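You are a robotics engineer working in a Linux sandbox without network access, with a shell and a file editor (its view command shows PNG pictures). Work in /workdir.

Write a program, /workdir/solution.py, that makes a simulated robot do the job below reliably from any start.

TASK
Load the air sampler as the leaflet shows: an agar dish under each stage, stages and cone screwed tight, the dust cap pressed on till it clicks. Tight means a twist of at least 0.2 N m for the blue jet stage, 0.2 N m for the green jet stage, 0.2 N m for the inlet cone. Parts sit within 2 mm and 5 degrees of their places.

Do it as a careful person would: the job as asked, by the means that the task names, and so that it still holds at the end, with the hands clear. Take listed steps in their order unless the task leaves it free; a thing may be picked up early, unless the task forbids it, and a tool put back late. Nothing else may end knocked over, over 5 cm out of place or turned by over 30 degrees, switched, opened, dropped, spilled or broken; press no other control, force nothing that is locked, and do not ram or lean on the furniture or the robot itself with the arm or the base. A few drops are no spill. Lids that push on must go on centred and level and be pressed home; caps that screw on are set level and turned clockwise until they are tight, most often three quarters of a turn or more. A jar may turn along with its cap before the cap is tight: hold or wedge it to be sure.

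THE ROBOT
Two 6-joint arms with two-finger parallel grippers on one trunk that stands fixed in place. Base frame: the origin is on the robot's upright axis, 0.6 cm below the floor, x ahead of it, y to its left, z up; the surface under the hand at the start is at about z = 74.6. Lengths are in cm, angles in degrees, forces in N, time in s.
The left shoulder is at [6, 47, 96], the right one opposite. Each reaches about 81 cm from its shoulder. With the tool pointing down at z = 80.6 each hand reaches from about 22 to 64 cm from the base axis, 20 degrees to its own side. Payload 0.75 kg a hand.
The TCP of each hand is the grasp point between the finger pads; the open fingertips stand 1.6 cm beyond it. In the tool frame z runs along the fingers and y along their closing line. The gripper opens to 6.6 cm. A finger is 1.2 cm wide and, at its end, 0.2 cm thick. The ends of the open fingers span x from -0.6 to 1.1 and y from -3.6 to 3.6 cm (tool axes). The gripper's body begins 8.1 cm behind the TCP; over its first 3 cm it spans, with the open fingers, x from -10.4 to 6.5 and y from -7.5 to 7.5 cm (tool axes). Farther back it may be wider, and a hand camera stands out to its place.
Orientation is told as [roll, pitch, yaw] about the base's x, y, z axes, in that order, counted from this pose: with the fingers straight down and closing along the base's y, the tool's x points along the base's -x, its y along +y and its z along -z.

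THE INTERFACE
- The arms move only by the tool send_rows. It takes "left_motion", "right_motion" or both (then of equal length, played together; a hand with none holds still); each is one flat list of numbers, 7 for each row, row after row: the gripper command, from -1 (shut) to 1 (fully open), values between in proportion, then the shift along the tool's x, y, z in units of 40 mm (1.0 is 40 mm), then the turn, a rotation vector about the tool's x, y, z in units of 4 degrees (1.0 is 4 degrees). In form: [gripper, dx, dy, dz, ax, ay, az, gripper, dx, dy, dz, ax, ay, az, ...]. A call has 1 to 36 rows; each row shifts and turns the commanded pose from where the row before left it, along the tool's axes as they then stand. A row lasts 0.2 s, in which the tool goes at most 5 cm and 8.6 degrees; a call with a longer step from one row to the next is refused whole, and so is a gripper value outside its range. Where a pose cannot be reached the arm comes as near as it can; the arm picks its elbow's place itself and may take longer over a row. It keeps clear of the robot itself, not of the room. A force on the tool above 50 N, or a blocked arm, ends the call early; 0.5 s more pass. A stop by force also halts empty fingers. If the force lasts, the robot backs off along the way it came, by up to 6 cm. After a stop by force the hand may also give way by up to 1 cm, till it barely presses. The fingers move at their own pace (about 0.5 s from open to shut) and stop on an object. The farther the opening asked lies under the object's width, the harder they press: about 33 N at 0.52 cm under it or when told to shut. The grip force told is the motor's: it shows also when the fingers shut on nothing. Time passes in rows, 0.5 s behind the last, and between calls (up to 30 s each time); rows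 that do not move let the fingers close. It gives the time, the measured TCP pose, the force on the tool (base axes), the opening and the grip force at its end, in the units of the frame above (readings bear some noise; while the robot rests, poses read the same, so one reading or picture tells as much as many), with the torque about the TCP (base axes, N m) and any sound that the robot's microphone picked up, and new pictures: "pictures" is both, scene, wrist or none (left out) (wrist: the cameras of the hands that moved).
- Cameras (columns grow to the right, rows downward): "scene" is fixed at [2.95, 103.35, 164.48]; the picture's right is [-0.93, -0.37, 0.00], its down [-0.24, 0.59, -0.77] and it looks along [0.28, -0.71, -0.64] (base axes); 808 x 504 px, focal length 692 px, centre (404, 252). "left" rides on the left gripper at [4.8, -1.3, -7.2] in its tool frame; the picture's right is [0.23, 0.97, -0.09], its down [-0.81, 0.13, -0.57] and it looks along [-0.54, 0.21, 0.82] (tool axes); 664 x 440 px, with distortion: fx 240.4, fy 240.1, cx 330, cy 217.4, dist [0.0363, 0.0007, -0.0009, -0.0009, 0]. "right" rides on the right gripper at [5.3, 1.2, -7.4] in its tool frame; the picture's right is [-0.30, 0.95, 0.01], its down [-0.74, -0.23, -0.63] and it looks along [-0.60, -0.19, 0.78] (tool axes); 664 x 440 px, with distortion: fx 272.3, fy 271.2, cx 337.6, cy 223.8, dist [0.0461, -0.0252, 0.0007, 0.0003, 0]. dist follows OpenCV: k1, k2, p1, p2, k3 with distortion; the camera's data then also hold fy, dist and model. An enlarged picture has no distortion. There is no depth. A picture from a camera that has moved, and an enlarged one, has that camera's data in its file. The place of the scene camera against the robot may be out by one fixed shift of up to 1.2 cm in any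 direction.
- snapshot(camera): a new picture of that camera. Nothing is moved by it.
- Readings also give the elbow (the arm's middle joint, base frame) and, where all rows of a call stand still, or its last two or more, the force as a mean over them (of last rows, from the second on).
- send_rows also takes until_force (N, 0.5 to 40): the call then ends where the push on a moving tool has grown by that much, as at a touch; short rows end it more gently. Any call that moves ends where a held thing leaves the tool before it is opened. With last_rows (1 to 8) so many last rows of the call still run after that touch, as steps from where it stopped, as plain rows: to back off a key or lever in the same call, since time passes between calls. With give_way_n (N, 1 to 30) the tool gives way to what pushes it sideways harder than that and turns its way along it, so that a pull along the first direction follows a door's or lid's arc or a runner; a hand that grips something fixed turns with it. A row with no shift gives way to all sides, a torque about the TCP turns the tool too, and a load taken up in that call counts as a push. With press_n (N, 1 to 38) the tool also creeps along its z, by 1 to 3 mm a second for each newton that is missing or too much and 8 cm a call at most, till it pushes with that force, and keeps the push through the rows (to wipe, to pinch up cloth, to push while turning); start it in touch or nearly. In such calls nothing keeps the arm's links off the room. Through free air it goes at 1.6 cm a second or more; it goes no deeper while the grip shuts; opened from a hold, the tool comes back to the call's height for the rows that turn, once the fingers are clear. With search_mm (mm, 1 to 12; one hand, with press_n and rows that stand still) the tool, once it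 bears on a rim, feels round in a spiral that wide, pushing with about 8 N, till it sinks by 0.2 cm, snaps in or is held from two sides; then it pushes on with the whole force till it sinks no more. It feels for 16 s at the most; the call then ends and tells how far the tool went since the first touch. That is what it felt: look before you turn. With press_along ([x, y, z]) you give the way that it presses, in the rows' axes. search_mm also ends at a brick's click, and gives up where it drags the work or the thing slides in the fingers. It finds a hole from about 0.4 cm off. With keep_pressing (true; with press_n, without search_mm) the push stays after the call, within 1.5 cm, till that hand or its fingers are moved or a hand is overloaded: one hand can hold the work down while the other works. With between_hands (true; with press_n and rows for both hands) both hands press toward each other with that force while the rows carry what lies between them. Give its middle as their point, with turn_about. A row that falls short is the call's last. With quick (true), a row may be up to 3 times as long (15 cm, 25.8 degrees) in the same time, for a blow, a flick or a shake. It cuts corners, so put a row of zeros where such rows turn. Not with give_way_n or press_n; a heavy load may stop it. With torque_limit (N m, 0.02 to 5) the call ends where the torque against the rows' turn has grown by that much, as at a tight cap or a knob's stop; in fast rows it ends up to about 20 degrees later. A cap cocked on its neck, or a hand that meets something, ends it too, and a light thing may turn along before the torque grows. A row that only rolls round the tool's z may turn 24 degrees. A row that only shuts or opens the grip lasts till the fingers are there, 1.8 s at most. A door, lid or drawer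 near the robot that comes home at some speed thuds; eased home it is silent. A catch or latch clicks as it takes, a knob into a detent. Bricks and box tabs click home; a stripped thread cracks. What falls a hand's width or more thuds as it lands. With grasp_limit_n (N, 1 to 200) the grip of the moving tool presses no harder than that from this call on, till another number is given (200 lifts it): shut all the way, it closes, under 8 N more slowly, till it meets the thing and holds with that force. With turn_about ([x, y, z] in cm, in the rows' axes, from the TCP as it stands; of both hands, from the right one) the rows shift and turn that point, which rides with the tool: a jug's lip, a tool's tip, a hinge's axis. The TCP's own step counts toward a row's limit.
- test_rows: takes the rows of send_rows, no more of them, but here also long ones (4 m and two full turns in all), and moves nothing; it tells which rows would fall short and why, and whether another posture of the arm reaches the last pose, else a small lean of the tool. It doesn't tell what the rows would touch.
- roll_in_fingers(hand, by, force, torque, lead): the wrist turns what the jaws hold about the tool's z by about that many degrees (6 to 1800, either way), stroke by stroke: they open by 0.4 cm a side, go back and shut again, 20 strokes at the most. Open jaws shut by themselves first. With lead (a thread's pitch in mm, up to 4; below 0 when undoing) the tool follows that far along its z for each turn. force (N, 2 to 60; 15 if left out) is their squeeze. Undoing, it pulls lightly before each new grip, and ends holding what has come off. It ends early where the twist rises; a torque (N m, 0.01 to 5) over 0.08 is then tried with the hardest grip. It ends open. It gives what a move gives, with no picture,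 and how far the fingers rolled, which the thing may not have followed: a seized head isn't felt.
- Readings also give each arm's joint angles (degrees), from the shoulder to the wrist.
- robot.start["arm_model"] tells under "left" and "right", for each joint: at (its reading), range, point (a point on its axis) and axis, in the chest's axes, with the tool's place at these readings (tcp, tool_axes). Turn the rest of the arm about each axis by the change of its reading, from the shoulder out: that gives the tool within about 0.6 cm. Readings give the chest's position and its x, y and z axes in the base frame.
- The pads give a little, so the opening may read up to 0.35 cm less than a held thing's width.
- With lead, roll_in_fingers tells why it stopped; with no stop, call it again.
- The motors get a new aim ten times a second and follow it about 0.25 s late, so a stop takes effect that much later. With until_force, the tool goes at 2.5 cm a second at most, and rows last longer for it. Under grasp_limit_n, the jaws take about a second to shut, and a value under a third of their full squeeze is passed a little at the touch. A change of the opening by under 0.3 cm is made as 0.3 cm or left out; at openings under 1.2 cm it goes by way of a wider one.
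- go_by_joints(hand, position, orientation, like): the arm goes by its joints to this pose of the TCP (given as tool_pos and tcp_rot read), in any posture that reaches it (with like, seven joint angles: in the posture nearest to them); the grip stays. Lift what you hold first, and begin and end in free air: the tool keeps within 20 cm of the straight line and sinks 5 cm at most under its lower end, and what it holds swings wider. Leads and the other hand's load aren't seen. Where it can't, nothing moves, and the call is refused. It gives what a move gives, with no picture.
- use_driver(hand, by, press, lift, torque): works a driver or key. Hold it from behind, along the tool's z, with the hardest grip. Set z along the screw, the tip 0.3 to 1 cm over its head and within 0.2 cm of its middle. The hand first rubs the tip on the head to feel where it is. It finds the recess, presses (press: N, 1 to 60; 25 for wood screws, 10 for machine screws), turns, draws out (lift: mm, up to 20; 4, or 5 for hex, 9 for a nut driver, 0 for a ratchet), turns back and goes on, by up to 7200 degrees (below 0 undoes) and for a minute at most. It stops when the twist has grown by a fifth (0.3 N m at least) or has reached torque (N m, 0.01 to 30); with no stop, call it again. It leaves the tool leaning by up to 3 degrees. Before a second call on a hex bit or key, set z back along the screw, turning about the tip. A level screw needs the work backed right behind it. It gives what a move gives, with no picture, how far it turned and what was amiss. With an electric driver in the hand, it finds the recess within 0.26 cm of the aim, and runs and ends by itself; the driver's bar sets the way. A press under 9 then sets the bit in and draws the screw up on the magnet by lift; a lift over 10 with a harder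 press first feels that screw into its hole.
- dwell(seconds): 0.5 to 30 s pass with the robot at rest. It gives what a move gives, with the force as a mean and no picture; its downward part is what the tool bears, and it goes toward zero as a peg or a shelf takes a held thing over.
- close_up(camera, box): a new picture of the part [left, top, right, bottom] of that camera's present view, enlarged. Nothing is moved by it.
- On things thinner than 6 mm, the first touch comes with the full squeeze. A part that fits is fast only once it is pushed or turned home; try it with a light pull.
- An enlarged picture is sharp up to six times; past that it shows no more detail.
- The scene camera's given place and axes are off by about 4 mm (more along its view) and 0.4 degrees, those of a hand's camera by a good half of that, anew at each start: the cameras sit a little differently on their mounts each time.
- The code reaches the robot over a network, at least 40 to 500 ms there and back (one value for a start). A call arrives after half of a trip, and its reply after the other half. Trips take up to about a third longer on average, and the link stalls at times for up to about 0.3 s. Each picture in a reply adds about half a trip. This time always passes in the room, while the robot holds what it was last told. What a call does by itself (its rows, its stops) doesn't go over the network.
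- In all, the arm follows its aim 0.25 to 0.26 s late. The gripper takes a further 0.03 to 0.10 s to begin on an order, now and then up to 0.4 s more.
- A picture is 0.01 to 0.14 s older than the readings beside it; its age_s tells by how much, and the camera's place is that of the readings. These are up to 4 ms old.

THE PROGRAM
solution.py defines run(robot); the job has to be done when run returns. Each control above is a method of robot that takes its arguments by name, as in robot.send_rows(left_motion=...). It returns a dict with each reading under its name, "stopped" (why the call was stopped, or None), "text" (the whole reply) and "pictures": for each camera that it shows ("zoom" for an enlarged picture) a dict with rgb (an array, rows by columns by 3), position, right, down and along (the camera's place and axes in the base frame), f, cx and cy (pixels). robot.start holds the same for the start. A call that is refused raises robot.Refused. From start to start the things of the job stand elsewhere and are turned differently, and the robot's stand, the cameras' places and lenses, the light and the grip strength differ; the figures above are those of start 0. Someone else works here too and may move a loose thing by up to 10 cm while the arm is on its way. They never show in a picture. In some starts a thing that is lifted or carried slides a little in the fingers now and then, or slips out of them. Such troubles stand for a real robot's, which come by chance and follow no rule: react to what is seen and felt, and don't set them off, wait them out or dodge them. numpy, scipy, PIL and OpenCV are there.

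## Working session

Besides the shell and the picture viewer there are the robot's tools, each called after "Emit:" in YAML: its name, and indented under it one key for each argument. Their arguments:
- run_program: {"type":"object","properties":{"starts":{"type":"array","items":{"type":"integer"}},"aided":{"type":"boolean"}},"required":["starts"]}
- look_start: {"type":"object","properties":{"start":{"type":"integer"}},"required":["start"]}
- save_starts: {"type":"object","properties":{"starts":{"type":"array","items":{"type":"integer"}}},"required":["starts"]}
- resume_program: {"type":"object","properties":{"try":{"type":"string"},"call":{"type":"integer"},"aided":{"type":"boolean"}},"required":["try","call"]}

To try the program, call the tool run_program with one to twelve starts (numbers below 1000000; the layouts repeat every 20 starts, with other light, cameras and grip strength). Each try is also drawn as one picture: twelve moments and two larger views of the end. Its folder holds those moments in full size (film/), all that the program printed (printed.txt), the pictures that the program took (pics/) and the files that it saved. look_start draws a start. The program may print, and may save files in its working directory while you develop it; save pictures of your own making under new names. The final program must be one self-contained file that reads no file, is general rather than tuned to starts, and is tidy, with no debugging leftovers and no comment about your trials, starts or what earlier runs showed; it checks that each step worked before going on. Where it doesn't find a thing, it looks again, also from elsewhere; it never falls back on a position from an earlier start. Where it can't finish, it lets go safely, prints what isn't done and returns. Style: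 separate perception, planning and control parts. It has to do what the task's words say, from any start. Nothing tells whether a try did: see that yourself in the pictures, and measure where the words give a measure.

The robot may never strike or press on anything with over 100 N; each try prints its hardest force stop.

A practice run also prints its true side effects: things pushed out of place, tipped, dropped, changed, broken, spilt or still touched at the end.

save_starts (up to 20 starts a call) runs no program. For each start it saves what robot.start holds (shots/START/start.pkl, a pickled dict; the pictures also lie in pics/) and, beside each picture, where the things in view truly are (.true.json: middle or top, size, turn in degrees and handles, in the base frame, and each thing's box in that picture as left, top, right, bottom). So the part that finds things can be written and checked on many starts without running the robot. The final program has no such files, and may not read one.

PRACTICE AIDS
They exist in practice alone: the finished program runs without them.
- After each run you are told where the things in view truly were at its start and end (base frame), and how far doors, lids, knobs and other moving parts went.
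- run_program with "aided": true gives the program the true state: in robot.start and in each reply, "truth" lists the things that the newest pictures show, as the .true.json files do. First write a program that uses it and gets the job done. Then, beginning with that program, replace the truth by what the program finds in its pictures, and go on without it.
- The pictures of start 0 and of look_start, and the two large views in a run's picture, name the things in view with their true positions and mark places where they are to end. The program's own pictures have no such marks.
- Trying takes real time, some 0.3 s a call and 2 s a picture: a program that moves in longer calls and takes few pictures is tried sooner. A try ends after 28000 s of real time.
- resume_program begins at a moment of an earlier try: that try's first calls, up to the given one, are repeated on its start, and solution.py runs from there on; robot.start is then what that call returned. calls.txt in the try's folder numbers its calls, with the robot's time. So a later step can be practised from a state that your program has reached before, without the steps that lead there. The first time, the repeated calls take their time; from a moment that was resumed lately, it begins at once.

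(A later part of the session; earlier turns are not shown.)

```bash
cd /workdir && wc -l src/* dev/hooks.py && cat src/e_control.py
```

```text
  373 src/a_geometry.py
  238 src/b_fit.py
  143 src/c_find.py
  288 src/d_plan.py
  192 src/e_control.py
  455 src/f_job.py
   67 dev/hooks.py
 1756 total
# ======================================================================================
# Control: the link to the robot, and arms that make up for their joints' friction
# ======================================================================================

class Mishap(Exception):
    """A step went wrong; another attempt may mend it."""


class Link:
    """Passes calls to the robot and keeps its newest readings."""

    def __init__(self, robot):
        self.robot = robot
        self.readings = dict(robot.start)
        self.clicks = 0

    def call(self, name, **arguments):
        try:
            reply = getattr(self.robot, name)(**arguments)
        except self.robot.Refused as refusal:
            raise Mishap(f"the robot refused a call: {refusal}") from refusal
        self.readings.update(reply)
        self.clicks += "click" in reply["text"]
        return reply


class Friction:
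    """How far each joint stays behind its aim, moving up or down; learnt as the arm moves."""
    LEARNING_RATE = np.array([0.3, 0.6, 0.35, 0.15, 0.25, 0.15])

    def __init__(self, linkage):
        self.linkage = linkage
        self.learnt = np.zeros((2, 6))

    def bounds(self, q):
        stretch = flat_length(self.linkage.chain(q)[1] - self.linkage.shoulder) / 50
        rising = [-0.16, -1.7 + 1.3 * stretch, -0.5, -0.08, -0.05, -0.15]
        falling = [0.16, -0.55 + 2.6 * stretch, 0.45, 0.08, 0.3, 0.15]
        return np.array([rising, falling]) + self.learnt

    def lag(self, q, senses):
        """Joint angles less their aims; a sense of zero leaves a joint in the middle of its play."""
        rising, falling = self.bounds(q)
        return (rising + falling) / 2 + senses * (rising - falling) / 2

    def learn(self, q, aim, senses):
        miss = np.clip(q - aim - self.lag(q, senses), -0.8, 0.8) * self.LEARNING_RATE
        self.learnt[0] += miss * np.select([senses > 0, senses < 0], [1, 0.5])
        self.learnt[1] += miss * np.select([senses < 0, senses > 0], [1, 0.5])


class Arm:
    """One arm with its gripper and its camera."""
    ROW_SHIFT, ROW_TURN, ROWS_PER_CALL = 4.0, 4.0, 36
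    LEAST_MOVE = np.array([0.035, 0.04, 0.07, 0.08, 0.08, 0.3])
    NUDGE = np.array([0, 0, 0, 0, 0, 2.5])      # a small roll makes the motors take up a tiny change of aim

    def __init__(self, link, side):
        start = link.robot.start
        self.link, self.side = link, side
        self.motors = Linkage(start["arm_model"][side], start["chest position"])     # as read and commanded
        self.linkage = Linkage(start["arm_model"][side], start["chest position"])    # as set right by the camera
        self.friction = Friction(self.motors)
        self.aim = self.read_pose
        self.asked_opening = FULL_OPENING
        self.load = None            # the body in the fingers, in the tool's frame
        self.mounted_camera = Camera.of(start["pictures"][side]).in_tool(self.read_pose)

    def reading(self, name):
        return np.array(self.link.readings[f"{self.side}_{name}"], float)

    @property
    def read_pose(self):
        rotation = Rotation.from_euler("xyz", self.reading("tcp_rot"), degrees=True).as_matrix()
        return Pose(self.reading("tool_pos"), rotation @ TOOL_DOWN)

    @property
    def joints(self):
        return self.motors.joints(self.read_pose)

    @property
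    def pose(self):
        return self.linkage.pose(self.joints)

    @property
    def opening(self):
        return float(self.reading("gripper_width"))

    @property
    def fingers(self):
        return Fingers(self.pose, self.opening)

    @property
    def camera(self):
        return self.mounted_camera.in_world(self.pose)

    def bearing_of(self, point):
        return bearing(point - self.linkage.shoulder)

    def view(self, box=None):
        """An enlarged part of the camera's picture, or the whole of it."""
        box = box or [0, 0, *self.camera.size.tolist()]
        picture = self.link.call("close_up", camera=self.side, box=box)["pictures"]["zoom"]
        return View(picture["rgb"], replace(Camera.of(picture), eye=self.camera.eye, axes=self.camera.axes))

    def calibrate_camera(self):
        """Finds where the camera sits against the fingertips; tells whether that worked."""
        pose = self.pose
        shift, quality = fit_fingers(self.view(self.camera.box_round(pose.to_world(PINCH), 4.2)), self.fingers)
        if quality > 0.8:
            self.mounted_camera = replace(self.mounted_camera, eye=self.mounted_camera.eye - shift @ pose.axes)
        return quality > 0.8

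    def correct(self, bodies=(), rotation=np.eye(3), step=np.zeros(3)):
        """Turns the hand's assumed pose about the wrist and shifts it, and with it bodies that were seen from it."""
        seen = [body.in_tool(self.pose) for body in bodies]
        self.linkage = self.linkage.corrected(self.joints, rotation, step)
        return [body.in_world(self.pose) for body in seen]

    def level_by(self, upright):
        """Corrects the hand's pose by a body seen just now that stands upright; returns that body."""
        return self.correct([upright], turn_onto(upright.axis, Z))[0]

    def triangulate(self, looks):
        """Corrects the hand's pose by two looks at an upright body, between which only the waist has turned.

        Each look is the joint angles and the body in the tool's frame. Returns the body at the
        size and distance that the parallax gives.
        """
        for _ in range(4):
            poses = [self.linkage.pose(q) for q, _ in looks]
            first, second = (body.in_world(pose) for (_, body), pose in zip(looks, poses))
            eyes = np.array([pose.to_world(self.mounted_camera.eye) for pose in poses])
            travelled = eyes[1] - eyes[0]
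            apparent = travelled + first.top - second.top
            self.correct(rotation=frame(unit(travelled), Z).T @ frame(unit(apparent), first.axis + second.axis))
        ratio = np.linalg.norm(travelled) / np.linalg.norm(apparent)
        return Body(second.shape, eyes[1] + ratio * (second.foot - eyes[1]), Z, ratio * second.scale)

    def send(self, aims, **options):
        """Plays a row for each aim, or more rows where a step is too long."""
        steps = []
        for start, aim in zip([self.aim, *aims], aims):
            count = 1 + int(max(np.linalg.norm(aim.pos - start.pos) / 4.8,
                                np.linalg.norm(turn_vector(start.axes.T @ aim.axes)) / 8.2))
            steps += [start.toward(aim, (k + 1) / count) for k in range(count)]
        while steps:
            batch, steps = steps[:self.ROWS_PER_CALL], steps[self.ROWS_PER_CALL:]
            rows = [[2 * self.asked_opening / FULL_OPENING - 1, *(start.to_tool(step.pos) / self.ROW_SHIFT),
                     *(turn_vector(start.axes.T @ step.axes) / self.ROW_TURN)]
                    for start, step in zip([self.aim, *batch], batch)]
            reply = self.link.call("send_rows", **{f"{self.side}_motion": np.ravel(rows).tolist()}, **options)
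            self.aim = self.read_pose if reply["stopped"] else batch[-1]
            if reply["stopped"]:
                raise Mishap(reply["stopped"])

    def follow(self, path, free=True, nudge=False, **options):
        """Moves through a list of joint angles, with each aim set ahead by its joint's lag."""
        path = np.array([self.joints, *path])
        steps = np.diff(path, axis=0)
        senses = np.sign(steps) * (np.abs(steps).sum(0) > self.LEAST_MOVE)
        aims = [q - self.friction.lag(q, sense) for q, sense in zip(path, [0.7 * senses[0], *senses])]
        last = aims.pop()
        aims += [last + nudge * self.NUDGE, last, last]
        self.send([self.motors.pose(aim) for aim in aims], **options)
        if free:
            self.friction.learn(self.joints, last, senses[-1])

    def glide(self, goal, pace=1.0, **options):
        """Moves the tool along a straight line, `pace` cm in a row."""
        self.follow(straight_path(self.linkage, self.pose, within_reach(self.linkage, goal), pace), **options)

    def settle(self, goal, sideways=0.06, upward=0.1, tries=8):
        """Moves to a pose and corrects until the readings agree with it."""
        for attempt in range(tries):
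            pose = self.pose
            miss = goal.to_world(PINCH) - pose.to_world(PINCH)
            askew = np.linalg.norm(turn_vector(goal.axes @ pose.axes.T))
            if max(flat_length(miss) / sideways, abs(miss[2]) / upward, askew) < 1 + attempt / tries:
                return
            self.glide(goal, 0.6, nudge=True)

    def set_fingers(self, opening, force=200, rows=4):
        self.asked_opening = min(opening, FULL_OPENING)
        self.send([self.aim] * rows, grasp_limit_n=force)

    def roll(self, angle):
        """Rolls the wrist alone; returns the torque against a clockwise turn, free of the other joints' friction."""
        self.send([Pose(self.aim.pos, self.aim.axes @ turn(angle * Z))])
        return -self.reading("ft_torque") @ self.read_pose.axes[:, 2]
```

```bash
cd /workdir && cat src/f_job.py | head -330
```

```text
# ======================================================================================
# The job
# ======================================================================================

class Stuck(Exception):
    """The job can't be finished."""


def require(value, complaint):
    if not value:
        raise Mishap(complaint)
    return value


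def look(arm, guess, doubt, blockers=(), least=0.6):
    """Where the arm's camera sees a body that should be near a guess, or None."""
    box = arm.camera.box_round(guess.middle, guess.radius + doubt.across + 0.8)
    if box is None:
        return None
    match = fit_body(arm.view(box), guess, doubt, (arm.fingers, *blockers))
    return match.body if match.quality > least else None


class Crew:
    """The two arms at the bench; one works while the other is parked."""

    def __init__(self, robot):
        self.link = Link(robot)
        self.arms = [Arm(self.link, "left"), Arm(self.link, "right")]
        self.bench = Bench()
        self.parked = set()

    def park(self, arm):
        if arm not in self.parked:
            arm.follow(route(self.bench, arm, park_pose(arm)))
            self.parked.add(arm)

    def travel(self, arm, goal, opening=FULL_OPENING):
        self.park(self.arms[arm is self.arms[0]])
        self.parked.discard(arm)
        arm.asked_opening = 0 if arm.load else opening
        arm.follow(route(self.bench, arm, within_reach(arm.linkage, goal)))

    def nearest_arm(self, point):
        return min(self.arms, key=lambda arm: flat_length(point[:2] - arm.linkage.shoulder[:2]))

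    def take_bearings(self, arm, landmark, doubt):
        """Sets an arm's pose right by a look at a part of the stack; tells whether that was seen."""
        seen = look(arm, landmark, doubt)
        if seen:
            arm.correct(step=landmark.top - arm.level_by(seen).top)
        return seen is not None

    def come_over(self, grasp, landmark, height):
        """Brings an empty hand over a part of the stack, and sets its pose right there."""
        for rise, swing in ((0, 0), (3, 0), (1, 20), (1, -20)):
            turned = replace(grasp, heading=grasp.heading + swing)
            self.travel(grasp.arm, turned.drawn_back(turned.at(landmark.top + (height + rise) * Z), landmark.middle))
            if self.take_bearings(grasp.arm, landmark, Doubt(3.2, 2.5, 5)):
                return
        raise Mishap("the sampler is not in sight")


class Surveyor:
    """Finds the sampler, the leaflet and the parts with the hands' cameras."""
    SPOTS = np.array([(42, 14), (56, 26), (42, -14), (56, -26), (58, -4), (58, 4), (28, 8), (40, 42), (68, 30),
                      (28, -8), (40, -42), (68, -30), (24, -32), (24, 32)])
    SWINGS = (0, 35, -35)

    def __init__(self, crew):
        self.crew, self.bench = crew, crew.bench

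    def look_down(self, arm, spot, swing):
        """Takes a camera over a spot of the bench; tells whether the hand can get there."""
        pose = vantage(self.bench, arm, np.r_[spot[:2], self.bench.table], 36, swing)
        if pose:
            self.crew.travel(arm, pose)
        return pose is not None

    def sightings(self, arm, wide, spot, reach):
        """Takes a closer look at each circle near a spot; yields the bodies with their tints."""
        bench, eye = self.bench, arm.camera.eye
        grey = np.median(wide.rgb[:len(wide.rgb) // 3], axis=(0, 1))
        blockers, known = [b for b in (arm.fingers, bench.sampler) if b], list(bench.stack)
        for middle in find_circles(wide, np.r_[spot[:2], bench.table], reach):
            box, sight = arm.camera.box_round(middle, 6.5), np.linspace(middle, eye, 80)
            explained = any(body.distance(sight).min() < 0 for body in known)
            if box and not explained and not (bench.leaflet and bench.leaflet.hides(middle, eye)):
                found = identify(arm.view(box), middle, bench.scale, blockers, grey)
                if found:
                    known.append(found[0])
                    yield found

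    def measure(self, arm, socket):
        """The socket at its true size and place, from a look from either side."""
        pose, looks = require(vantage(self.bench, arm, socket.top, 22), "the sampler is out of reach"), []
        for flank in flanks(arm, pose, socket.foot):
            self.crew.travel(arm, flank)
            socket = arm.level_by(require(look(arm, socket, Doubt(3, 2.5, 4), least=0.5), "the sampler is not in sight"))
            looks.append((arm.joints, socket.in_tool(arm.pose)))
        socket = arm.triangulate(looks)
        require(abs(socket.scale - 1) < 0.15, "the two looks at the sampler disagree")
        return socket

    def find_sampler(self):
        """Finds the sampler; its socket tells the size of the parts and the height of the bench."""
        bench = self.bench
        for swing, spot in itertools.product(self.SWINGS, sorted(self.SPOTS, key=lambda s: abs(s[0] - 44))):
            arm = self.crew.nearest_arm(spot)
            if not self.look_down(arm, spot, swing):
                continue
            wide = arm.view()
            socket = next((body for body, _ in self.sightings(arm, wide, spot, 20) if body.shape is SOCKET), None)
            if socket:
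                heading = fit_housing(wide, socket).heading
                socket = self.measure(arm, arm.level_by(socket))
                bench.sampler, bench.stack = Sampler(socket, heading), [socket]
                bench.scale, bench.table = socket.scale, socket.at(-Sampler.HEIGHT)[2]
                return
        raise Stuck("the sampler was not found")

    def read_order(self):
        """The names of the parts in the order that the leaflet shows."""
        bench = self.bench
        behind = np.r_[bench.sampler.socket.foot[:2], bench.table] + 22 * X
        for step in (0, 9, -9, 18, -18, 4, -4):
            spot = behind + step * Y
            for _ in range(2):
                arm = self.crew.nearest_arm(spot)
                self.crew.travel(arm, reading_pose(arm, spot))
                view = arm.view(arm.camera.box_round(spot + [7, 0, 12], 22))
                leaflet, quality = find_leaflet(view, bench.table)
                if quality < 0.5:
                    break
                order = read_leaflet(view, leaflet)
                if order:
                    bench.leaflet = leaflet
                    return order
                spot = leaflet.foot
        raise Stuck("the leaflet could not be read")

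    def scan(self, spot, reach, swing):
        """Enters what stands near a spot in the bench's list; returns those things."""
        arm, bench = self.crew.nearest_arm(spot), self.bench
        if not self.look_down(arm, spot, swing):
            return []
        levelled = flat_length(spot[:2] - bench.base.foot[:2]) < 20 and self.crew.take_bearings(arm, bench.tower, Doubt(4, 3, 5))
        seen = list(self.sightings(arm, arm.view(), spot, reach))
        bodies = [body for body, _ in seen]
        if bodies and not levelled:
            bodies = arm.correct(bodies, turn_onto(np.median([body.axis for body in bodies], axis=0), Z))
        return bench.enter([(replace(body, axis=Z), tint) for body, (_, tint) in zip(bodies, seen)
                            if bench.could_be_loose(body)])

    def search(self, names, first_spots=()):
        """Looks from one place after another until all these parts are known."""
        for swing, spot in itertools.product(self.SWINGS, (*first_spots, *self.SPOTS)):
            if len(self.bench.named(names)) == len(names):
                return
            self.scan(spot, 24, swing)
        raise Stuck(f"not found: {', '.join(name for name in names if name not in self.bench.named(names))}")

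    def locate(self, name, names):
        """Looks afresh at one of these parts and at what stands round it."""
        spots = []
        for swing in 2 * self.SWINGS:
            self.search(names, spots)
            stale = self.bench.named(names)[name]
            spots = [stale.body.foot]
            seen = self.scan(spots[0], 15, swing)
            self.bench.things = self.bench.without(stale).things
            thing = self.bench.named(names).get(name)
            if thing in seen:
                return thing
        raise Mishap("it is not where it was seen")


class Carrier:
    """Takes single parts and puts them on the stack or on the bench."""

    def __init__(self, crew):
        self.crew, self.bench = crew, crew.bench
        self.grasp = self.thing = None      # how and from where the latest part was taken

    def close_on(self, grasp, body, force):
        """Brings the open fingers from just above down round a body and shuts them; returns the body."""
        arm = grasp.arm
        arm.settle(grasp.at(body.top + 0.8 * Z), 0.3, 0.3)
        body = require(look(arm, body, Doubt(0.9, 0.8, 3), [self.bench.sampler]), "the part is not under the hand")
        arm.settle(grasp.at(body.top + 0.4 * Z), 0.08, 0.2)
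        arm.glide(grasp.at(body.grip_point), 0.3, nudge=True)
        arm.settle(grasp.at(body.grip_point), 0.12, 0.1, tries=4)
        arm.set_fingers(0, force, rows=8)
        require(abs(arm.opening - 2 * body.shape.grip_radius * body.scale) < 0.45, "the fingers missed the part")
        return body

    def check_load(self, arm):
        """Sees how the load lies in the fingers."""
        guess = arm.load.in_world(arm.pose)
        seen = look(arm, guess, Doubt(0.8, 0.8, 8)) or look(arm, guess, Doubt(1.5, 1.5, 25), least=0.5)
        arm.load = require(arm.opening > 1 and seen, "the part is not in the fingers").in_tool(arm.pose)

    def lift(self, grasp, body, force):
        arm = grasp.arm
        arm.load = self.close_on(grasp, body, force).in_tool(arm.pose)
        self.bench.things, self.bench.newcomer = self.bench.without(self.thing).things, None
        arm.glide(arm.pose.shifted(2.5 * Z), 0.6)
        self.check_load(arm)

    def take(self, grasp, thing, force):
        arm, body = grasp.arm, thing.body
        self.grasp, self.thing = grasp, thing
        self.crew.travel(arm, grasp.drawn_back(grasp.at(body.top + 4.5 * Z), body.middle), opening_for(body))
        thing.body = arm.level_by(require(look(arm, body, Doubt(3, 2, 5), [self.bench.sampler]), "the part has moved"))
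        self.lift(grasp, thing.body, force)

    def let_go(self, arm):
        arm.set_fingers(opening_for(arm.load) if arm.load else FULL_OPENING)
        arm.load = None
        arm.glide(arm.pose.shifted(2 * Z), 0.6)

    def leave_on_bench(self, foot):
        """Enters the latest part where it should now be looked for."""
        self.thing.body = replace(self.thing.body, foot=np.r_[foot[:2], self.bench.table])
        self.bench.things.append(self.thing)

    def release(self, arm):
        """Opens the hand, and enters its load where it was last."""
        bench, load = self.bench, arm.load.in_world(arm.pose)
        if flat_length(load.foot - bench.base.foot) < 4:
            bench.newcomer = bench.base.seat_for(load.shape)
        else:
            self.leave_on_bench(load.foot)
        self.let_go(arm)

    def set_down(self, grasp, foot):
        """Lowers the load until the bench bears it."""
        arm = grasp.arm
        self.crew.travel(arm, carrying_pose(arm.load, grasp, foot + 2.5 * Z))
        for height in np.arange(1.2, -2.5, -0.4):
            arm.glide(carrying_pose(arm.load, grasp, foot + height * Z), 0.3, free=height > 1, nudge=True)
            st(arm, 'down', foot + height * Z)  #D
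            if arm.load.in_world(arm.pose).foot[2] > foot[2] + height + 0.45:
                break
        self.release(arm)

    def at_stack(self, grasp):
        return replace(grasp, heading=grasp.arm.bearing_of(self.bench.base.foot))

    def bring(self, grasp, thing, force):
        """Takes a part and holds it over the stack, where the empty hand has taken its bearings before."""
        arm, bench = grasp.arm, self.bench
        self.crew.come_over(self.at_stack(grasp), bench.tower, 3.5)
        linkage_at_stack = arm.linkage
        self.take(grasp, thing, force)
        arm.linkage = linkage_at_stack
        self.crew.travel(arm, carrying_pose(arm.load, self.at_stack(grasp), bench.stack[-1].top + 2.3 * Z))

    def put_on_stack(self):
        """Lowers the load from just over the stack onto its seat, and lets go."""
        grasp, arm, bench = self.at_stack(self.grasp), self.grasp.arm, self.bench
        seat, rim = bench.base.seat_for(arm.load.shape), bench.base.top
        self.check_load(arm)
        seen = look(arm, bench.tower, Doubt(0.7, 0.5, 1), [arm.load.in_world(arm.pose)], 0.55)
        if seen:
            arm.correct(step=rim - seen.top)
        note('direct', seen and seen.top - rim)  #D
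        if bench.stack[-1].shape is DISH:
            arm.settle(carrying_pose(arm.load, grasp, bench.stack[-1].top + 0.4 * Z), 0.12, 0.25)
        arm.settle(carrying_pose(arm.load, grasp, rim + 0.3 * Z), 0.05, 0.15)
        st(arm, 'above', rim)  #D
        for foot in (rim - 0.1 * Z, seat.foot - 0.1 * Z):
            arm.glide(carrying_pose(arm.load, grasp, foot), 0.2, free=False, nudge=True)
        st(arm, 'lower', seat.foot)  #D
        self.release(arm)

    def sits_true(self):
        """Looks at the newcomer; tells whether it is level, centred and down on its seat or thread."""
        arm, bench = self.grasp.arm, self.bench
        seat = bench.base.seat_for(bench.newcomer.shape)
        for height, doubt in ((1.5, Doubt(0.6, 0.8, 5)), (4, Doubt(2.4, 1.5, 15))):
            grasp = self.at_stack(self.grasp)
            arm.settle(grasp.drawn_back(grasp.at(seat.top + height * Z), seat.middle), 1, 1)
            body = look(arm, seat, doubt)
            if body and body.foot[2] > seat.foot[2] - 1.2:
                bench.newcomer = body
                note('inspect', bench.shortfall, np.degrees(body.axis[:2])); truth(arm)  #D
                return np.linalg.norm(bench.shortfall) < 0.6 and angle_between(body.axis, Z) < 2.2
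        bench.newcomer = None
        self.leave_on_bench(seat.foot)
        raise Mishap("it is not on the sampler")

    def free_hands(self):
        """Puts back what is still held, and lifts the open hands."""
        for arm in set(self.crew.arms) - self.crew.parked:
            if not arm.load:
                self.let_go(arm)
            elif arm.opening < 1:
                self.release(arm)
            else:
                self.set_down(self.grasp, self.thing.body.foot)


class Fastener:
    """Screws the newcomer tight or presses it home."""
    TWIST = 0.28        # N m: what is asked, and a margin for the wrist's own friction
    PUSH = 40           # N

    def __init__(self, crew, carrier):
        self.crew, self.bench, self.carrier = crew, crew.bench, carrier

    def feel_twist(self, arm):
        """Rolls on in small steps while the part resists; returns the greatest twist that lasted."""
        twists = [arm.roll(2), arm.roll(2)]
        while len(twists) < 9 and max(twists[-2:]) > 0.1 and min(twists[-2:]) < self.TWIST:
            twists.append(arm.roll(3))
        print('#   twists', np.array(twists))  #D
        return np.minimum(twists[1:], twists[:-1]).max()

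    def screw_tight(self, force):
        bench = self.bench
        stroke = require(plan_stroke(bench, self.crew.arms), "no hand can turn it")
        grasp, arm, body = stroke.grasp, stroke.grasp.arm, bench.newcomer
        note('stroke', arm.side, grasp.tilt, stroke.sweep)  #D
        self.crew.come_over(grasp, bench.newcomer, 2.5)
        for turned in np.arange(0, 700, stroke.sweep):
            body = bench.newcomer = self.carrier.close_on(grasp, bench.newcomer, force)
            note('turned', turned, bench.shortfall); truth(arm)  #D
            start = arm.pose.shifted(-0.1 * Z)
            angles = np.linspace(0, stroke.sweep, 2 + int(stroke.sweep / 95))
```

```bash
cd /workdir && cat src/f_job.py | tail -n +331; cat dev/hooks.py
```

```text
            for first, last in zip(angles, angles[1:]):
                arm.follow(arc_path(arm.linkage, start, body.foot, first, last), free=False)
                print('#   end %.2f' % (-arm.reading("ft_torque") @ arm.read_pose.axes[:, 2]), end='')  #D
                self.feel_twist(arm)
            arm.set_fingers(FULL_OPENING)
            above = grasp.at(body.top + 0.8 * Z)
            arm.follow([*straight_path(arm.linkage, arm.pose, above.turned(turn(-stroke.sweep * Z), body.foot), 0.5),
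                        *arc_path(arm.linkage, above, body.foot, stroke.sweep, 0)])
        truth(arm)  #D

    def press_home(self):
        bench, link = self.bench, self.crew.link
        stroke = require(plan_stroke(bench, self.crew.arms), "no hand can press it")
        grasp, arm = replace(stroke.grasp, heading=stroke.grasp.heading - stroke.sweep / 2), stroke.grasp.arm
        note('press', arm.side, grasp.tilt)  #D
        self.crew.come_over(grasp, bench.newcomer, 2.5)
        arm.set_fingers(1.3, rows=5)
        touch = grasp.at(bench.newcomer.top)
        arm.settle(touch.shifted(0.5 * Z), 0.1, 0.2)
        for depth in np.arange(0, 2.6, 0.25):
            arm.glide(touch.shifted(-depth * Z), 3, free=False)
            note('  depth', depth, arm.pose.to_world(PINCH) - touch.to_world(PINCH), arm.reading("wrist_force"))  #D
            if link.clicks or arm.reading("wrist_force")[2] > self.PUSH:
                break
        arm.glide(touch.shifted(1.5 * Z), 0.6, free=False)
        arm.set_fingers(FULL_OPENING)
        bench.newcomer = require(look(arm, bench.newcomer, Doubt(0.6, 0.8, 5)), "the cap is not on the cone")
        note('pressed', bench.shortfall, link.clicks); truth(arm)  #D


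class Job:
    ATTEMPTS = 6

    def __init__(self, robot):
        self.crew = Crew(robot)
        self.bench, self.arms = self.crew.bench, self.crew.arms
        self.surveyor, self.carrier = Surveyor(self.crew), Carrier(self.crew)
        self.fastener = Fastener(self.crew, self.carrier)
        self.to_do = list(PARTS)

    def do(self):
        for arm in self.arms:
            calibrated = arm.calibrate_camera()
            self.crew.park(arm)
            if not calibrated:
                note('calib failed', arm.side)  #D
                arm.calibrate_camera()
        self.persist("sampler", self.surveyor.find_sampler)
        note('gauge', self.bench.scale * 100, self.bench.table)  #D
        self.to_do = self.persist("leaflet", self.surveyor.read_order)
        self.persist("parts", self.surveyor.search, self.to_do)
        report(self)  #D
        for name in self.to_do:
            thing = self.bench.named(self.to_do).get(name)
            if thing and not mounting_grasp(self.bench.when_due(name, self.to_do), self.arms, thing.body):
                self.persist(name, self.relay, name)
        while self.to_do:
            name = self.to_do[0]
            NAME[0] = name  #D
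            self.persist(name, self.place, name)
            if PARTS[name].shape is CAP:
                self.persist(name, self.fastener.press_home)
            elif PARTS[name].shape is not DISH:
                self.persist(name, self.fastener.screw_tight, PARTS[name].grip_force)
            self.bench.accept_newcomer()
            self.to_do.pop(0)

    def persist(self, subject, step, *details):
        """Tries a step until it works, with free hands for each new attempt."""
        for attempt in range(self.ATTEMPTS):
            try:
                if attempt:
                    self.carrier.free_hands()
                return step(*details)
            except Mishap as mishap:
                print(f"{subject}: {mishap}")
        raise Stuck(f"trouble with the {subject}")

    def relay(self, name):
        """Moves a part to where a hand can take it for mounting."""
        thing = self.surveyor.locate(name, self.to_do)
        later = self.bench.when_due(name, self.to_do)
        relay = require(plan_relay(self.bench.without(thing), later, self.arms, thing.body), "there is no room to take it")
        note('RELAY', name, relay.take.arm.side, relay.take.tilt, relay.take.heading, relay.foot, relay.cost)  #D
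        self.carrier.take(relay.take, thing, PARTS[name].grip_force)
        self.carrier.set_down(relay.put, relay.foot)

    def fetch(self, name):
        thing = self.surveyor.locate(name, self.to_do)
        grasp = mounting_grasp(self.bench.without(thing), self.arms, thing.body)
        if not grasp:
            self.relay(name)
            raise Mishap("it had to be moved first")
        note('MOUNT', name, grasp.arm.side, grasp.tilt, grasp.heading, grasp.cost)  #D
        self.carrier.bring(grasp, thing, PARTS[name].grip_force)

    def place(self, name):
        """Gets a part to sit true on top of the stack."""
        carrier = self.carrier
        if not self.bench.newcomer:
            self.fetch(name)
            carrier.put_on_stack()
        if not carrier.sits_true():
            print('RESEAT')  #D
            carrier.lift(carrier.at_stack(carrier.grasp), self.bench.newcomer, PARTS[name].grip_force)
            carrier.put_on_stack()
            require(carrier.sits_true(), "it does not sit true")

    def clear_hands(self):
        self.carrier.free_hands()
        for arm in self.arms:
            self.crew.park(arm)


def run(robot):
    job = Job(robot)
    try:
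        job.do()
    except (Stuck, Mishap) as trouble:
        print(f"Stopped: {trouble}.")
    try:
        job.persist("hands", job.clear_hands)
    except Stuck:
        print("The hands could not be cleared.")
    print(f"Not done: {', '.join(job.to_do)}." if job.to_do else "The sampler is loaded.")


# ---- development hooks ----
import pickle, time, builtins, traceback
np.set_printoptions(precision=2, suppress=True, linewidth=220)
LOG = []; NCALL = [0]; NAME = ['']; OUT = open('trace.txt', 'w'); SUM = []
def print(*a, **k):
    builtins.print(*a, **k, file=OUT); OUT.flush()
    if 'end' not in k and not str(a[0]).startswith('#'): builtins.print('#%d' % NCALL[0], *[str(x)[:150] for x in a])
def note(*a): print('#%d' % NCALL[0], *['%.2f' % x if isinstance(x, float) else x for x in a])
def st(a, tag, ref=None):
    p = a.pose; b = a.load and a.load.in_world(p)
    note(tag, *(('foot-ref', b.foot - ref, 'tilt', np.degrees(b.axis[:2])) if ref is not None else ('pinch', p.to_world(PINCH))), 'F', a.reading('wrist_force').round(), 'T', a.reading('ft_torque'), 'w', a.opening, a.reading('grasp_force'))
def truth(a):
    T = [t for t in a.link.readings.get('truth', []) if NAME[0] in t['name']]
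    if 'truth' in a.link.robot.start:
        T = [t for t in a.link.call('snapshot', camera=a.side)['truth'] if NAME[0] in t['name']]
        note('TRUTH', [(t['centre'], t['foot_top_z'], t['yaw'], t['tilt']) for t in T])
def report(job):
    b = job.bench; LOG.append(('bench', _plain([(t.body, t.tint) for t in b.things]), _plain(b.sampler), _plain(b.leaflet), b.table, b.scale, job.to_do[:]))
    note('order', [n[:2] for n in job.to_do], 'sampler', b.sampler.socket.foot, b.sampler.heading, 'leaflet', b.leaflet.foot, 'things', len(b.things))
    for n, t in b.named(job.to_do).items(): note('  ', n, t.body.foot, float(np.degrees(np.angle(t.tint))), abs(t.tint))
def _plain(o):
    if isinstance(o, Shape) and isinstance(o.rings, tuple): return ('shape', [k for k in ('SOCKET', 'STAGE', 'DISH', 'CONE', 'CAP') if globals()[k] is o][0])
    if hasattr(o, '__dataclass_fields__'): return ('obj', type(o).__name__, {k: _plain(getattr(o, k)) for k in o.__dataclass_fields__})
    if isinstance(o, (list, tuple)): return [_plain(x) for x in o]
    return o
def _wrap():
    global fit_body, look
    call0 = Link.call
    def call(self, name, **a):
        r = call0(self, name, **a); NCALL[0] += 1
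        LOG.append(('call', NCALL[0], name, a, {k: v for k, v in r.items() if k != 'pictures'}))
        extra = [l for l in r['text'].split('\n') if not l.startswith(('left_', 'right_', 'chest', 'time_s', 'taken', 'stopped', 'stops so')) and 'f, cx and cy' not in l and 'joints allow' not in l]
        if r['stopped'] or extra: note(name, 'STOP' if r['stopped'] else 'TEXT', r['stopped'] or '', extra)
        return r
    Link.call = call
    view0 = Arm.view
    def view(self, box=None):
        v = view0(self, box); LOG.append(('view', NCALL[0], ('png', cv2.imencode('.png', v.rgb)[1]), _plain(v.camera), _plain(self.fingers))); return v
    Arm.view = view
    learn0 = Friction.learn
    def learn(self, q, aim, senses):
        LOG.append(('lag', NCALL[0], self.linkage.sense, q, aim, senses, self.lag(q, senses))); learn0(self, q, aim, senses)
    Friction.learn = learn
    settle0 = Arm.settle
    def settle(self, goal, *a, **k):
        n = NCALL[0]; r = settle0(self, goal, *a, **k); LOG.append(('settle', n, NCALL[0] - n, a, self.pose.to_world(PINCH) - goal.to_world(PINCH))); return r
    Arm.settle = settle
    fit0 = fit_body
    def fit_body(view, guess, doubt, blockers=()):
        m = fit0(view, guess, doubt, blockers)
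        LOG.append(('fit', NCALL[0], _plain(guess), _plain(doubt), _plain(blockers), _plain(m))); LAST[0] = m
        return m
    look0 = look
    def look(arm, guess, *a, **k):
        LAST[0] = None; b = look0(arm, guess, *a, **k); m = LAST[0]
        if m: note('   look', _plain(guess.shape)[1], float(m.quality), m.body.middle - guess.middle, np.degrees((m.body.axis - guess.axis)[:2]).round(1), '' if b else 'REJECTED')
        else: note('   look: out of view')
        return b
LAST = [None]
_wrap()
_run0 = run
def run(robot):
    try: _run0(robot)
    except Exception: print('CRASH', traceback.format_exc()[-140:]); print('#', traceback.format_exc())
    finally: pickle.dump(LOG, open('log.pkl', 'wb'))
```

```bash
cd /workdir && cat src/d_plan.py
```

```text
# ======================================================================================
# Planning: what is known of the bench, and poses and paths that keep clear of it
# ======================================================================================

@dataclass(eq=False)
class Thing:
    """A loose round thing on the bench."""
    body: Body
    tint: complex


class Bench:
    """What the cameras have shown so far."""

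    def __init__(self):
        self.table, self.scale = 74.6, 1.0      # nominal until they are measured
        self.things = []
        self.stack = []                         # the socket and the parts that are home on it, from the bottom up
        self.newcomer = None                    # the part on top of them that is not yet known to be home
        self.sampler = self.leaflet = None

    @property
    def base(self):
        """The body that the next part goes onto."""
        return [body for body in self.stack if body.shape is not DISH][-1]

    @property
    def shortfall(self):
        """The step from the newcomer's seat to where it is."""
        return self.newcomer.foot - self.base.seat_for(self.newcomer.shape).foot

    @property
    def tower(self):
        """The upper part of the stack as one body."""
        return self.base.joined_with(self.stack[-4:])

    def accept_newcomer(self):
        self.stack, self.newcomer = [*self.stack, self.base.seat_for(self.newcomer.shape)], None

    def enter(self, sightings):
        """Enters the things of one picture; of older entries, only the other parts are kept."""
        seen = []
        for body, tint in sightings:
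            for thing in [thing for thing in self.things if flat_length(thing.body.foot - body.foot) < 4]:
                self.things.remove(thing)
                if thing.body.shape is body.shape and abs(np.angle(thing.tint * np.conj(tint))) < 0.2:
                    tint = max(thing.tint, tint, key=abs)       # glare only pales a colour
            seen.append(Thing(body, tint))
        self.things += seen
        parts = self.named(list(PARTS)).values()
        self.things = [thing for thing in self.things if thing in seen or thing in parts]
        return seen

    def named(self, names):
        found = assign(names, [(thing.body.shape, thing.tint) for thing in self.things])
        return {name: self.things[index] for name, index in found.items()}

    def without(self, thing):
        bench = copy.copy(self)
        bench.things = [other for other in self.things if other is not thing]
        return bench

    def when_due(self, name, names):
        """The bench as it will be when one part of this sequence is due, without that part."""
        bench = self
        for other, thing in self.named(names).items():
            bench = bench.without(thing)
            if other == name:
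                break
            bench.stack = [*bench.stack, bench.base.seat_for(thing.body.shape)]
        return bench

    def could_be_loose(self, body):
        """Whether a body is a part that stands on the bench or on the housing, and not on the stack."""
        return body.shape is not SOCKET and -3 < body.foot[2] - self.table < 9 and flat_length(body.foot - self.base.foot) > 4

    def distance(self, points):
        """How far each point is from everything but the bench top."""
        obstacles = [thing.body for thing in self.things] + self.stack + [self.newcomer, self.sampler, self.leaflet]
        return np.min([np.full(len(points), 99.0)] + [o.distance(points) for o in obstacles if o], axis=0)


@dataclass(frozen=True)
class Grasp:
    arm: "Arm"
    heading: float
    tilt: float
    cost: float = 0.0

    def at(self, point):
        return pinch_pose(point, self.heading, self.tilt)

    def drawn_back(self, pose, points):
        """A pose of this hand, drawn back as far as is needed to have some points well in its camera's view."""
        poses = [pose.shifted(-back * turn(self.heading * Z) @ X) for back in np.arange(0, 9, 0.5)]
        return next((p for p in poses if self.arm.mounted_camera.in_world(p).shows(points, 60).all()), poses[-1])


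def opening_for(body):
    return min(2 * body.shape.grip_radius * body.scale + 1.3, FULL_OPENING)


@functools.cache
def hand_hull(opening):
    """Points on the fingers and on the gripper's body, in the tool's frame."""
    f = Fingers
    fingers = [(x, side * (opening / 2 + out), PINCH[2] - rise)
               for rise in np.arange(0, 9.5, 1.0) for side in (1, -1)
               for x in (f.TIP_BACK + f.BACK_SLOPE * rise, f.TIP_FRONT + f.FRONT_SLOPE * rise)
               for out in (f.INNER_SLOPE * rise, f.TIP_THICKNESS + f.OUTER_SLOPE * rise)]
    rail = itertools.product((-4, 0, 4), np.linspace(-7.5, 7.5, 7), (-8.1, -11.1))
    camera = itertools.product((4, 6.5), (-3, 0, 3), (-7, -11.1))
    bracket = itertools.product((-7, -10.4, -14), (-3.5, 0, 3.5), (-8.1, -13))
    motor = itertools.product((-5, 0, 5), (-4, 0, 4), (-14, -17, -20))
    return np.array([*fingers, *rail, *camera, *bracket, *motor])


TILTS = (12, 18, 24, 28, 32, 36, 40, 44, 48)


def room_for(bench, linkage, q, load=None, opening=FULL_OPENING):
    """The least gap between an arm with its load and the things on the bench."""
    elbow, wrist, pose = linkage.chain(q)
    room = min(bench.distance(pose.to_world(hand_hull(opening))).min(),
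               bench.distance(np.linspace(elbow, wrist, 8)).min() - 4)
    if load:
        load = load.in_world(pose)
        room = min(room, bench.distance(load.foot + disc(load.radius) @ frame(load.axis, X)[:2]).min())
    return room


def strain(linkage, pose):
    """How awkward a pose is for an arm; infinite if it is out of reach or near a singular posture."""
    q, spare = linkage.joints(pose), linkage.spare_reach(pose)
    within = (q > linkage.limits[:, 0] + 4).all() and (q < linkage.limits[:, 1] - 4).all()
    if spare < 0.9 or not within or q[4] < 14 or abs(q[3]) > 110:
        return np.inf
    return 2 / spare + (25 / q[4]) ** 2 + (q[3] / 70) ** 2 + (q[5] / 150) ** 2


def within_reach(linkage, pose):
    return pose.shifted(unit(linkage.to_wrist(pose)) * min(linkage.spare_reach(pose) - 0.6, 0))


def straight_path(linkage, start, goal, pace):
    turned = np.linalg.norm(turn_vector(goal.axes @ start.axes.T))
    count = 1 + int(max(np.linalg.norm(goal.pos - start.pos), turned / 3) / pace)
    return [linkage.joints(start.toward(goal, (k + 1) / count)) for k in range(count)]


def arc_path(linkage, start, centre, first, last):
    """Joint angles that carry a pose round an upright axis, from one clockwise angle to another."""
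    angles = np.linspace(first, last, 2 + int(abs(last - first) / 7))[1:]
    return [linkage.joints(start.turned(turn(-angle * Z), centre)) for angle in angles]


def route(bench, arm, goal):
    """Joint angles that lead up, over and down to a pose, no higher than is needed to pass clear."""
    linkage, start = arm.linkage, arm.pose
    lowest = max(min(start.pos[2], goal.pos[2]), bench.table + 5 + (arm.load.shape.grip_height if arm.load else 0))
    for level in np.arange(lowest, max(lowest, bench.table + 34) + 1, 1.5):
        up, down = (within_reach(linkage, p.shifted(max(level - p.pos[2], 0) * Z)) for p in (start, goal))
        first, last = linkage.joints(up), linkage.joints(down)
        over = np.linspace(first, last, 2 + int((np.abs(last - first) / [3, 3, 5, 6, 6, 7]).max()))
        if all(room_for(bench, linkage, q, arm.load) > 2 and linkage.pose(q).pos[2] > lowest - 1 for q in over):
            break
    return [*straight_path(linkage, start, up, 1.5), *over[1:], *straight_path(linkage, down, goal, 1.5)]


def park_pose(arm):
    heading = 20 * np.sign(arm.linkage.shoulder[1])
    return pinch_pose(arm.linkage.shoulder + turn(heading * Z) @ [29, 0, 6], heading, 0)


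def vantage(bench, arm, point, distance, swing=0):
    """A pose in which the camera sees a point from as steeply above as it can, clear of the fingers."""
    sight = arm.mounted_camera.eye + distance * turn(-15 * Y) @ Z
    for rise, tilt in itertools.product((0, 5, 10), range(0, 50, 5)):
        axes = pinch_pose(point, arm.bearing_of(point) + swing, tilt).axes
        pose = Pose(point - axes @ sight + rise * Z, axes)
        if strain(arm.linkage, pose) < 3 and room_for(bench, arm.linkage, arm.linkage.joints(pose)) > 3:
            return pose
    return None


def reading_pose(arm, point):
    """A pose in which the camera sees the leaflet over a point of the bench between the fingers."""
    eye = point + [-46, 0, 35]
    squint = bearing(arm.mounted_camera.in_world(pinch_pose(eye, 0, 12)).axes[2])
    axes = pinch_pose(eye, -squint, 12).axes
    return within_reach(arm.linkage, Pose(eye - axes @ arm.mounted_camera.eye, axes))


def carrying_pose(load, grasp, foot):
    """The pose, near to the grasp's, that holds a load upright with its foot at a point."""
    pose = grasp.at(foot)
    pose = pose.turned(turn_onto(load.in_world(pose).axis, Z), foot)
    return pose.shifted(foot - load.in_world(pose).foot)


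def flanks(arm, pose, point):
    """The poses to which the waist alone takes a hand, a hand's width to either side of a point."""
    swing = np.degrees(10 / flat_length(point - arm.linkage.shoulder))
    return [pose.turned(turn(side * swing * Z), arm.linkage.shoulder) for side in (1, -1)]


def cheapest(options):
    return min((option for option in options if option and option.cost < np.inf), key=lambda o: o.cost, default=None)


def grasp_at_tilt(bench, arm, body, tilt, least_room=0.6):
    """The best heading for a hand that comes down on a body from above with this tilt."""
    def option(swing):
        grasp = Grasp(arm, arm.bearing_of(body.foot) + swing, tilt)
        pose = grasp.at(body.grip_point)
        cost = max(strain(arm.linkage, pose), strain(arm.linkage, pose.shifted(5 * Z)))
        if cost == np.inf:
            return None
        room = room_for(bench, arm.linkage, arm.linkage.joints(pose), opening=opening_for(body))
        cost += ((tilt - 24) / 12) ** 2 + 25 * np.exp(-1.8 * room)
        return replace(grasp, cost=cost) if room > least_room else None

    return cheapest(map(option, range(-130, 131, 10)))


def mounting_cost(bench, arm, shape, tilt):
    seat = bench.base.seat_for(shape)
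    grasp = Grasp(arm, arm.bearing_of(seat.foot), tilt)
    return strain(arm.linkage, grasp.at(seat.grip_point + turn(grasp.heading * Z) @ [1, 0, 4]))


def mounting_grasp(bench, arms, body):
    """The best grasp by which one arm can both take a body and put it on the stack."""
    options = []
    for arm, tilt in itertools.product(arms, TILTS):
        extra = mounting_cost(bench, arm, body.shape, tilt)
        grasp = grasp_at_tilt(bench, arm, body, tilt) if extra < np.inf and tilt <= 40 else None
        options.append(grasp and replace(grasp, cost=grasp.cost + extra))
    return cheapest(options)


@dataclass(frozen=True)
class Relay:
    """A way to set a body down where it can be taken for mounting."""
    take: Grasp
    put: Grasp
    foot: np.ndarray
    cost: float


def plan_relay(bench, later, arms, body):
    """Plans a relay on the bench as it is now, for mounting on the bench as it will be later."""
    takes = [grasp_at_tilt(bench, arm, body, tilt, -0.6) for arm, tilt in itertools.product(arms, (0, *TILTS))]
    takes = sorted(filter(None, takes), key=lambda take: take.cost)[:4]
    spots = np.stack(np.meshgrid(np.arange(28, 54, 3), np.arange(-33, 34, 3), [bench.table]), -1).reshape(-1, 3)
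    room = bench.distance(spots + Z)
    order = np.argsort(flat_length(spots - body.foot) / 40 + flat_length(spots - [34, 0, 0]) / 8 - np.minimum(room, 9))
    options = []
    for spot in spots[order][room[order] > 5.5][:14]:
        there = Body(body.shape, spot, Z, body.scale)
        onward = mounting_grasp(later, arms, there)
        for take in takes if onward else ():
            put = grasp_at_tilt(bench, take.arm, there, take.tilt)
            options.append(put and Relay(take, put, spot, take.cost + put.cost + onward.cost))
    return cheapest(options)


@dataclass(frozen=True)
class Stroke:
    """A grasp on a part of the stack, and how far the hand can turn clockwise from it."""
    grasp: Grasp
    sweep: float
    cost: float


def plan_stroke(bench, arms):
    """The way to turn the newcomer with the most upright hand and the fewest new grips."""
    body, bench, options = bench.newcomer, copy.copy(bench), []
    bench.newcomer, bench.stack = None, []
    for arm, tilt, sweep in itertools.product(arms, (0, 6, *TILTS), (60, 90, 120, 150, 200)):
        headings = arm.bearing_of(body.foot) + np.linspace(0.5, -0.5, 7) * sweep
        poses = [pinch_pose(body.grip_point + rise * Z, heading, tilt) for heading in headings for rise in (0, 2)]
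        cost = max(strain(arm.linkage, pose) for pose in poses) + tilt / 6 + 300 / sweep
        if cost < np.inf and min(room_for(bench, arm.linkage, arm.linkage.joints(pose)) for pose in poses) > 1:
            options.append(Stroke(Grasp(arm, headings[0], tilt), sweep, cost))
    return cheapest(options)
```

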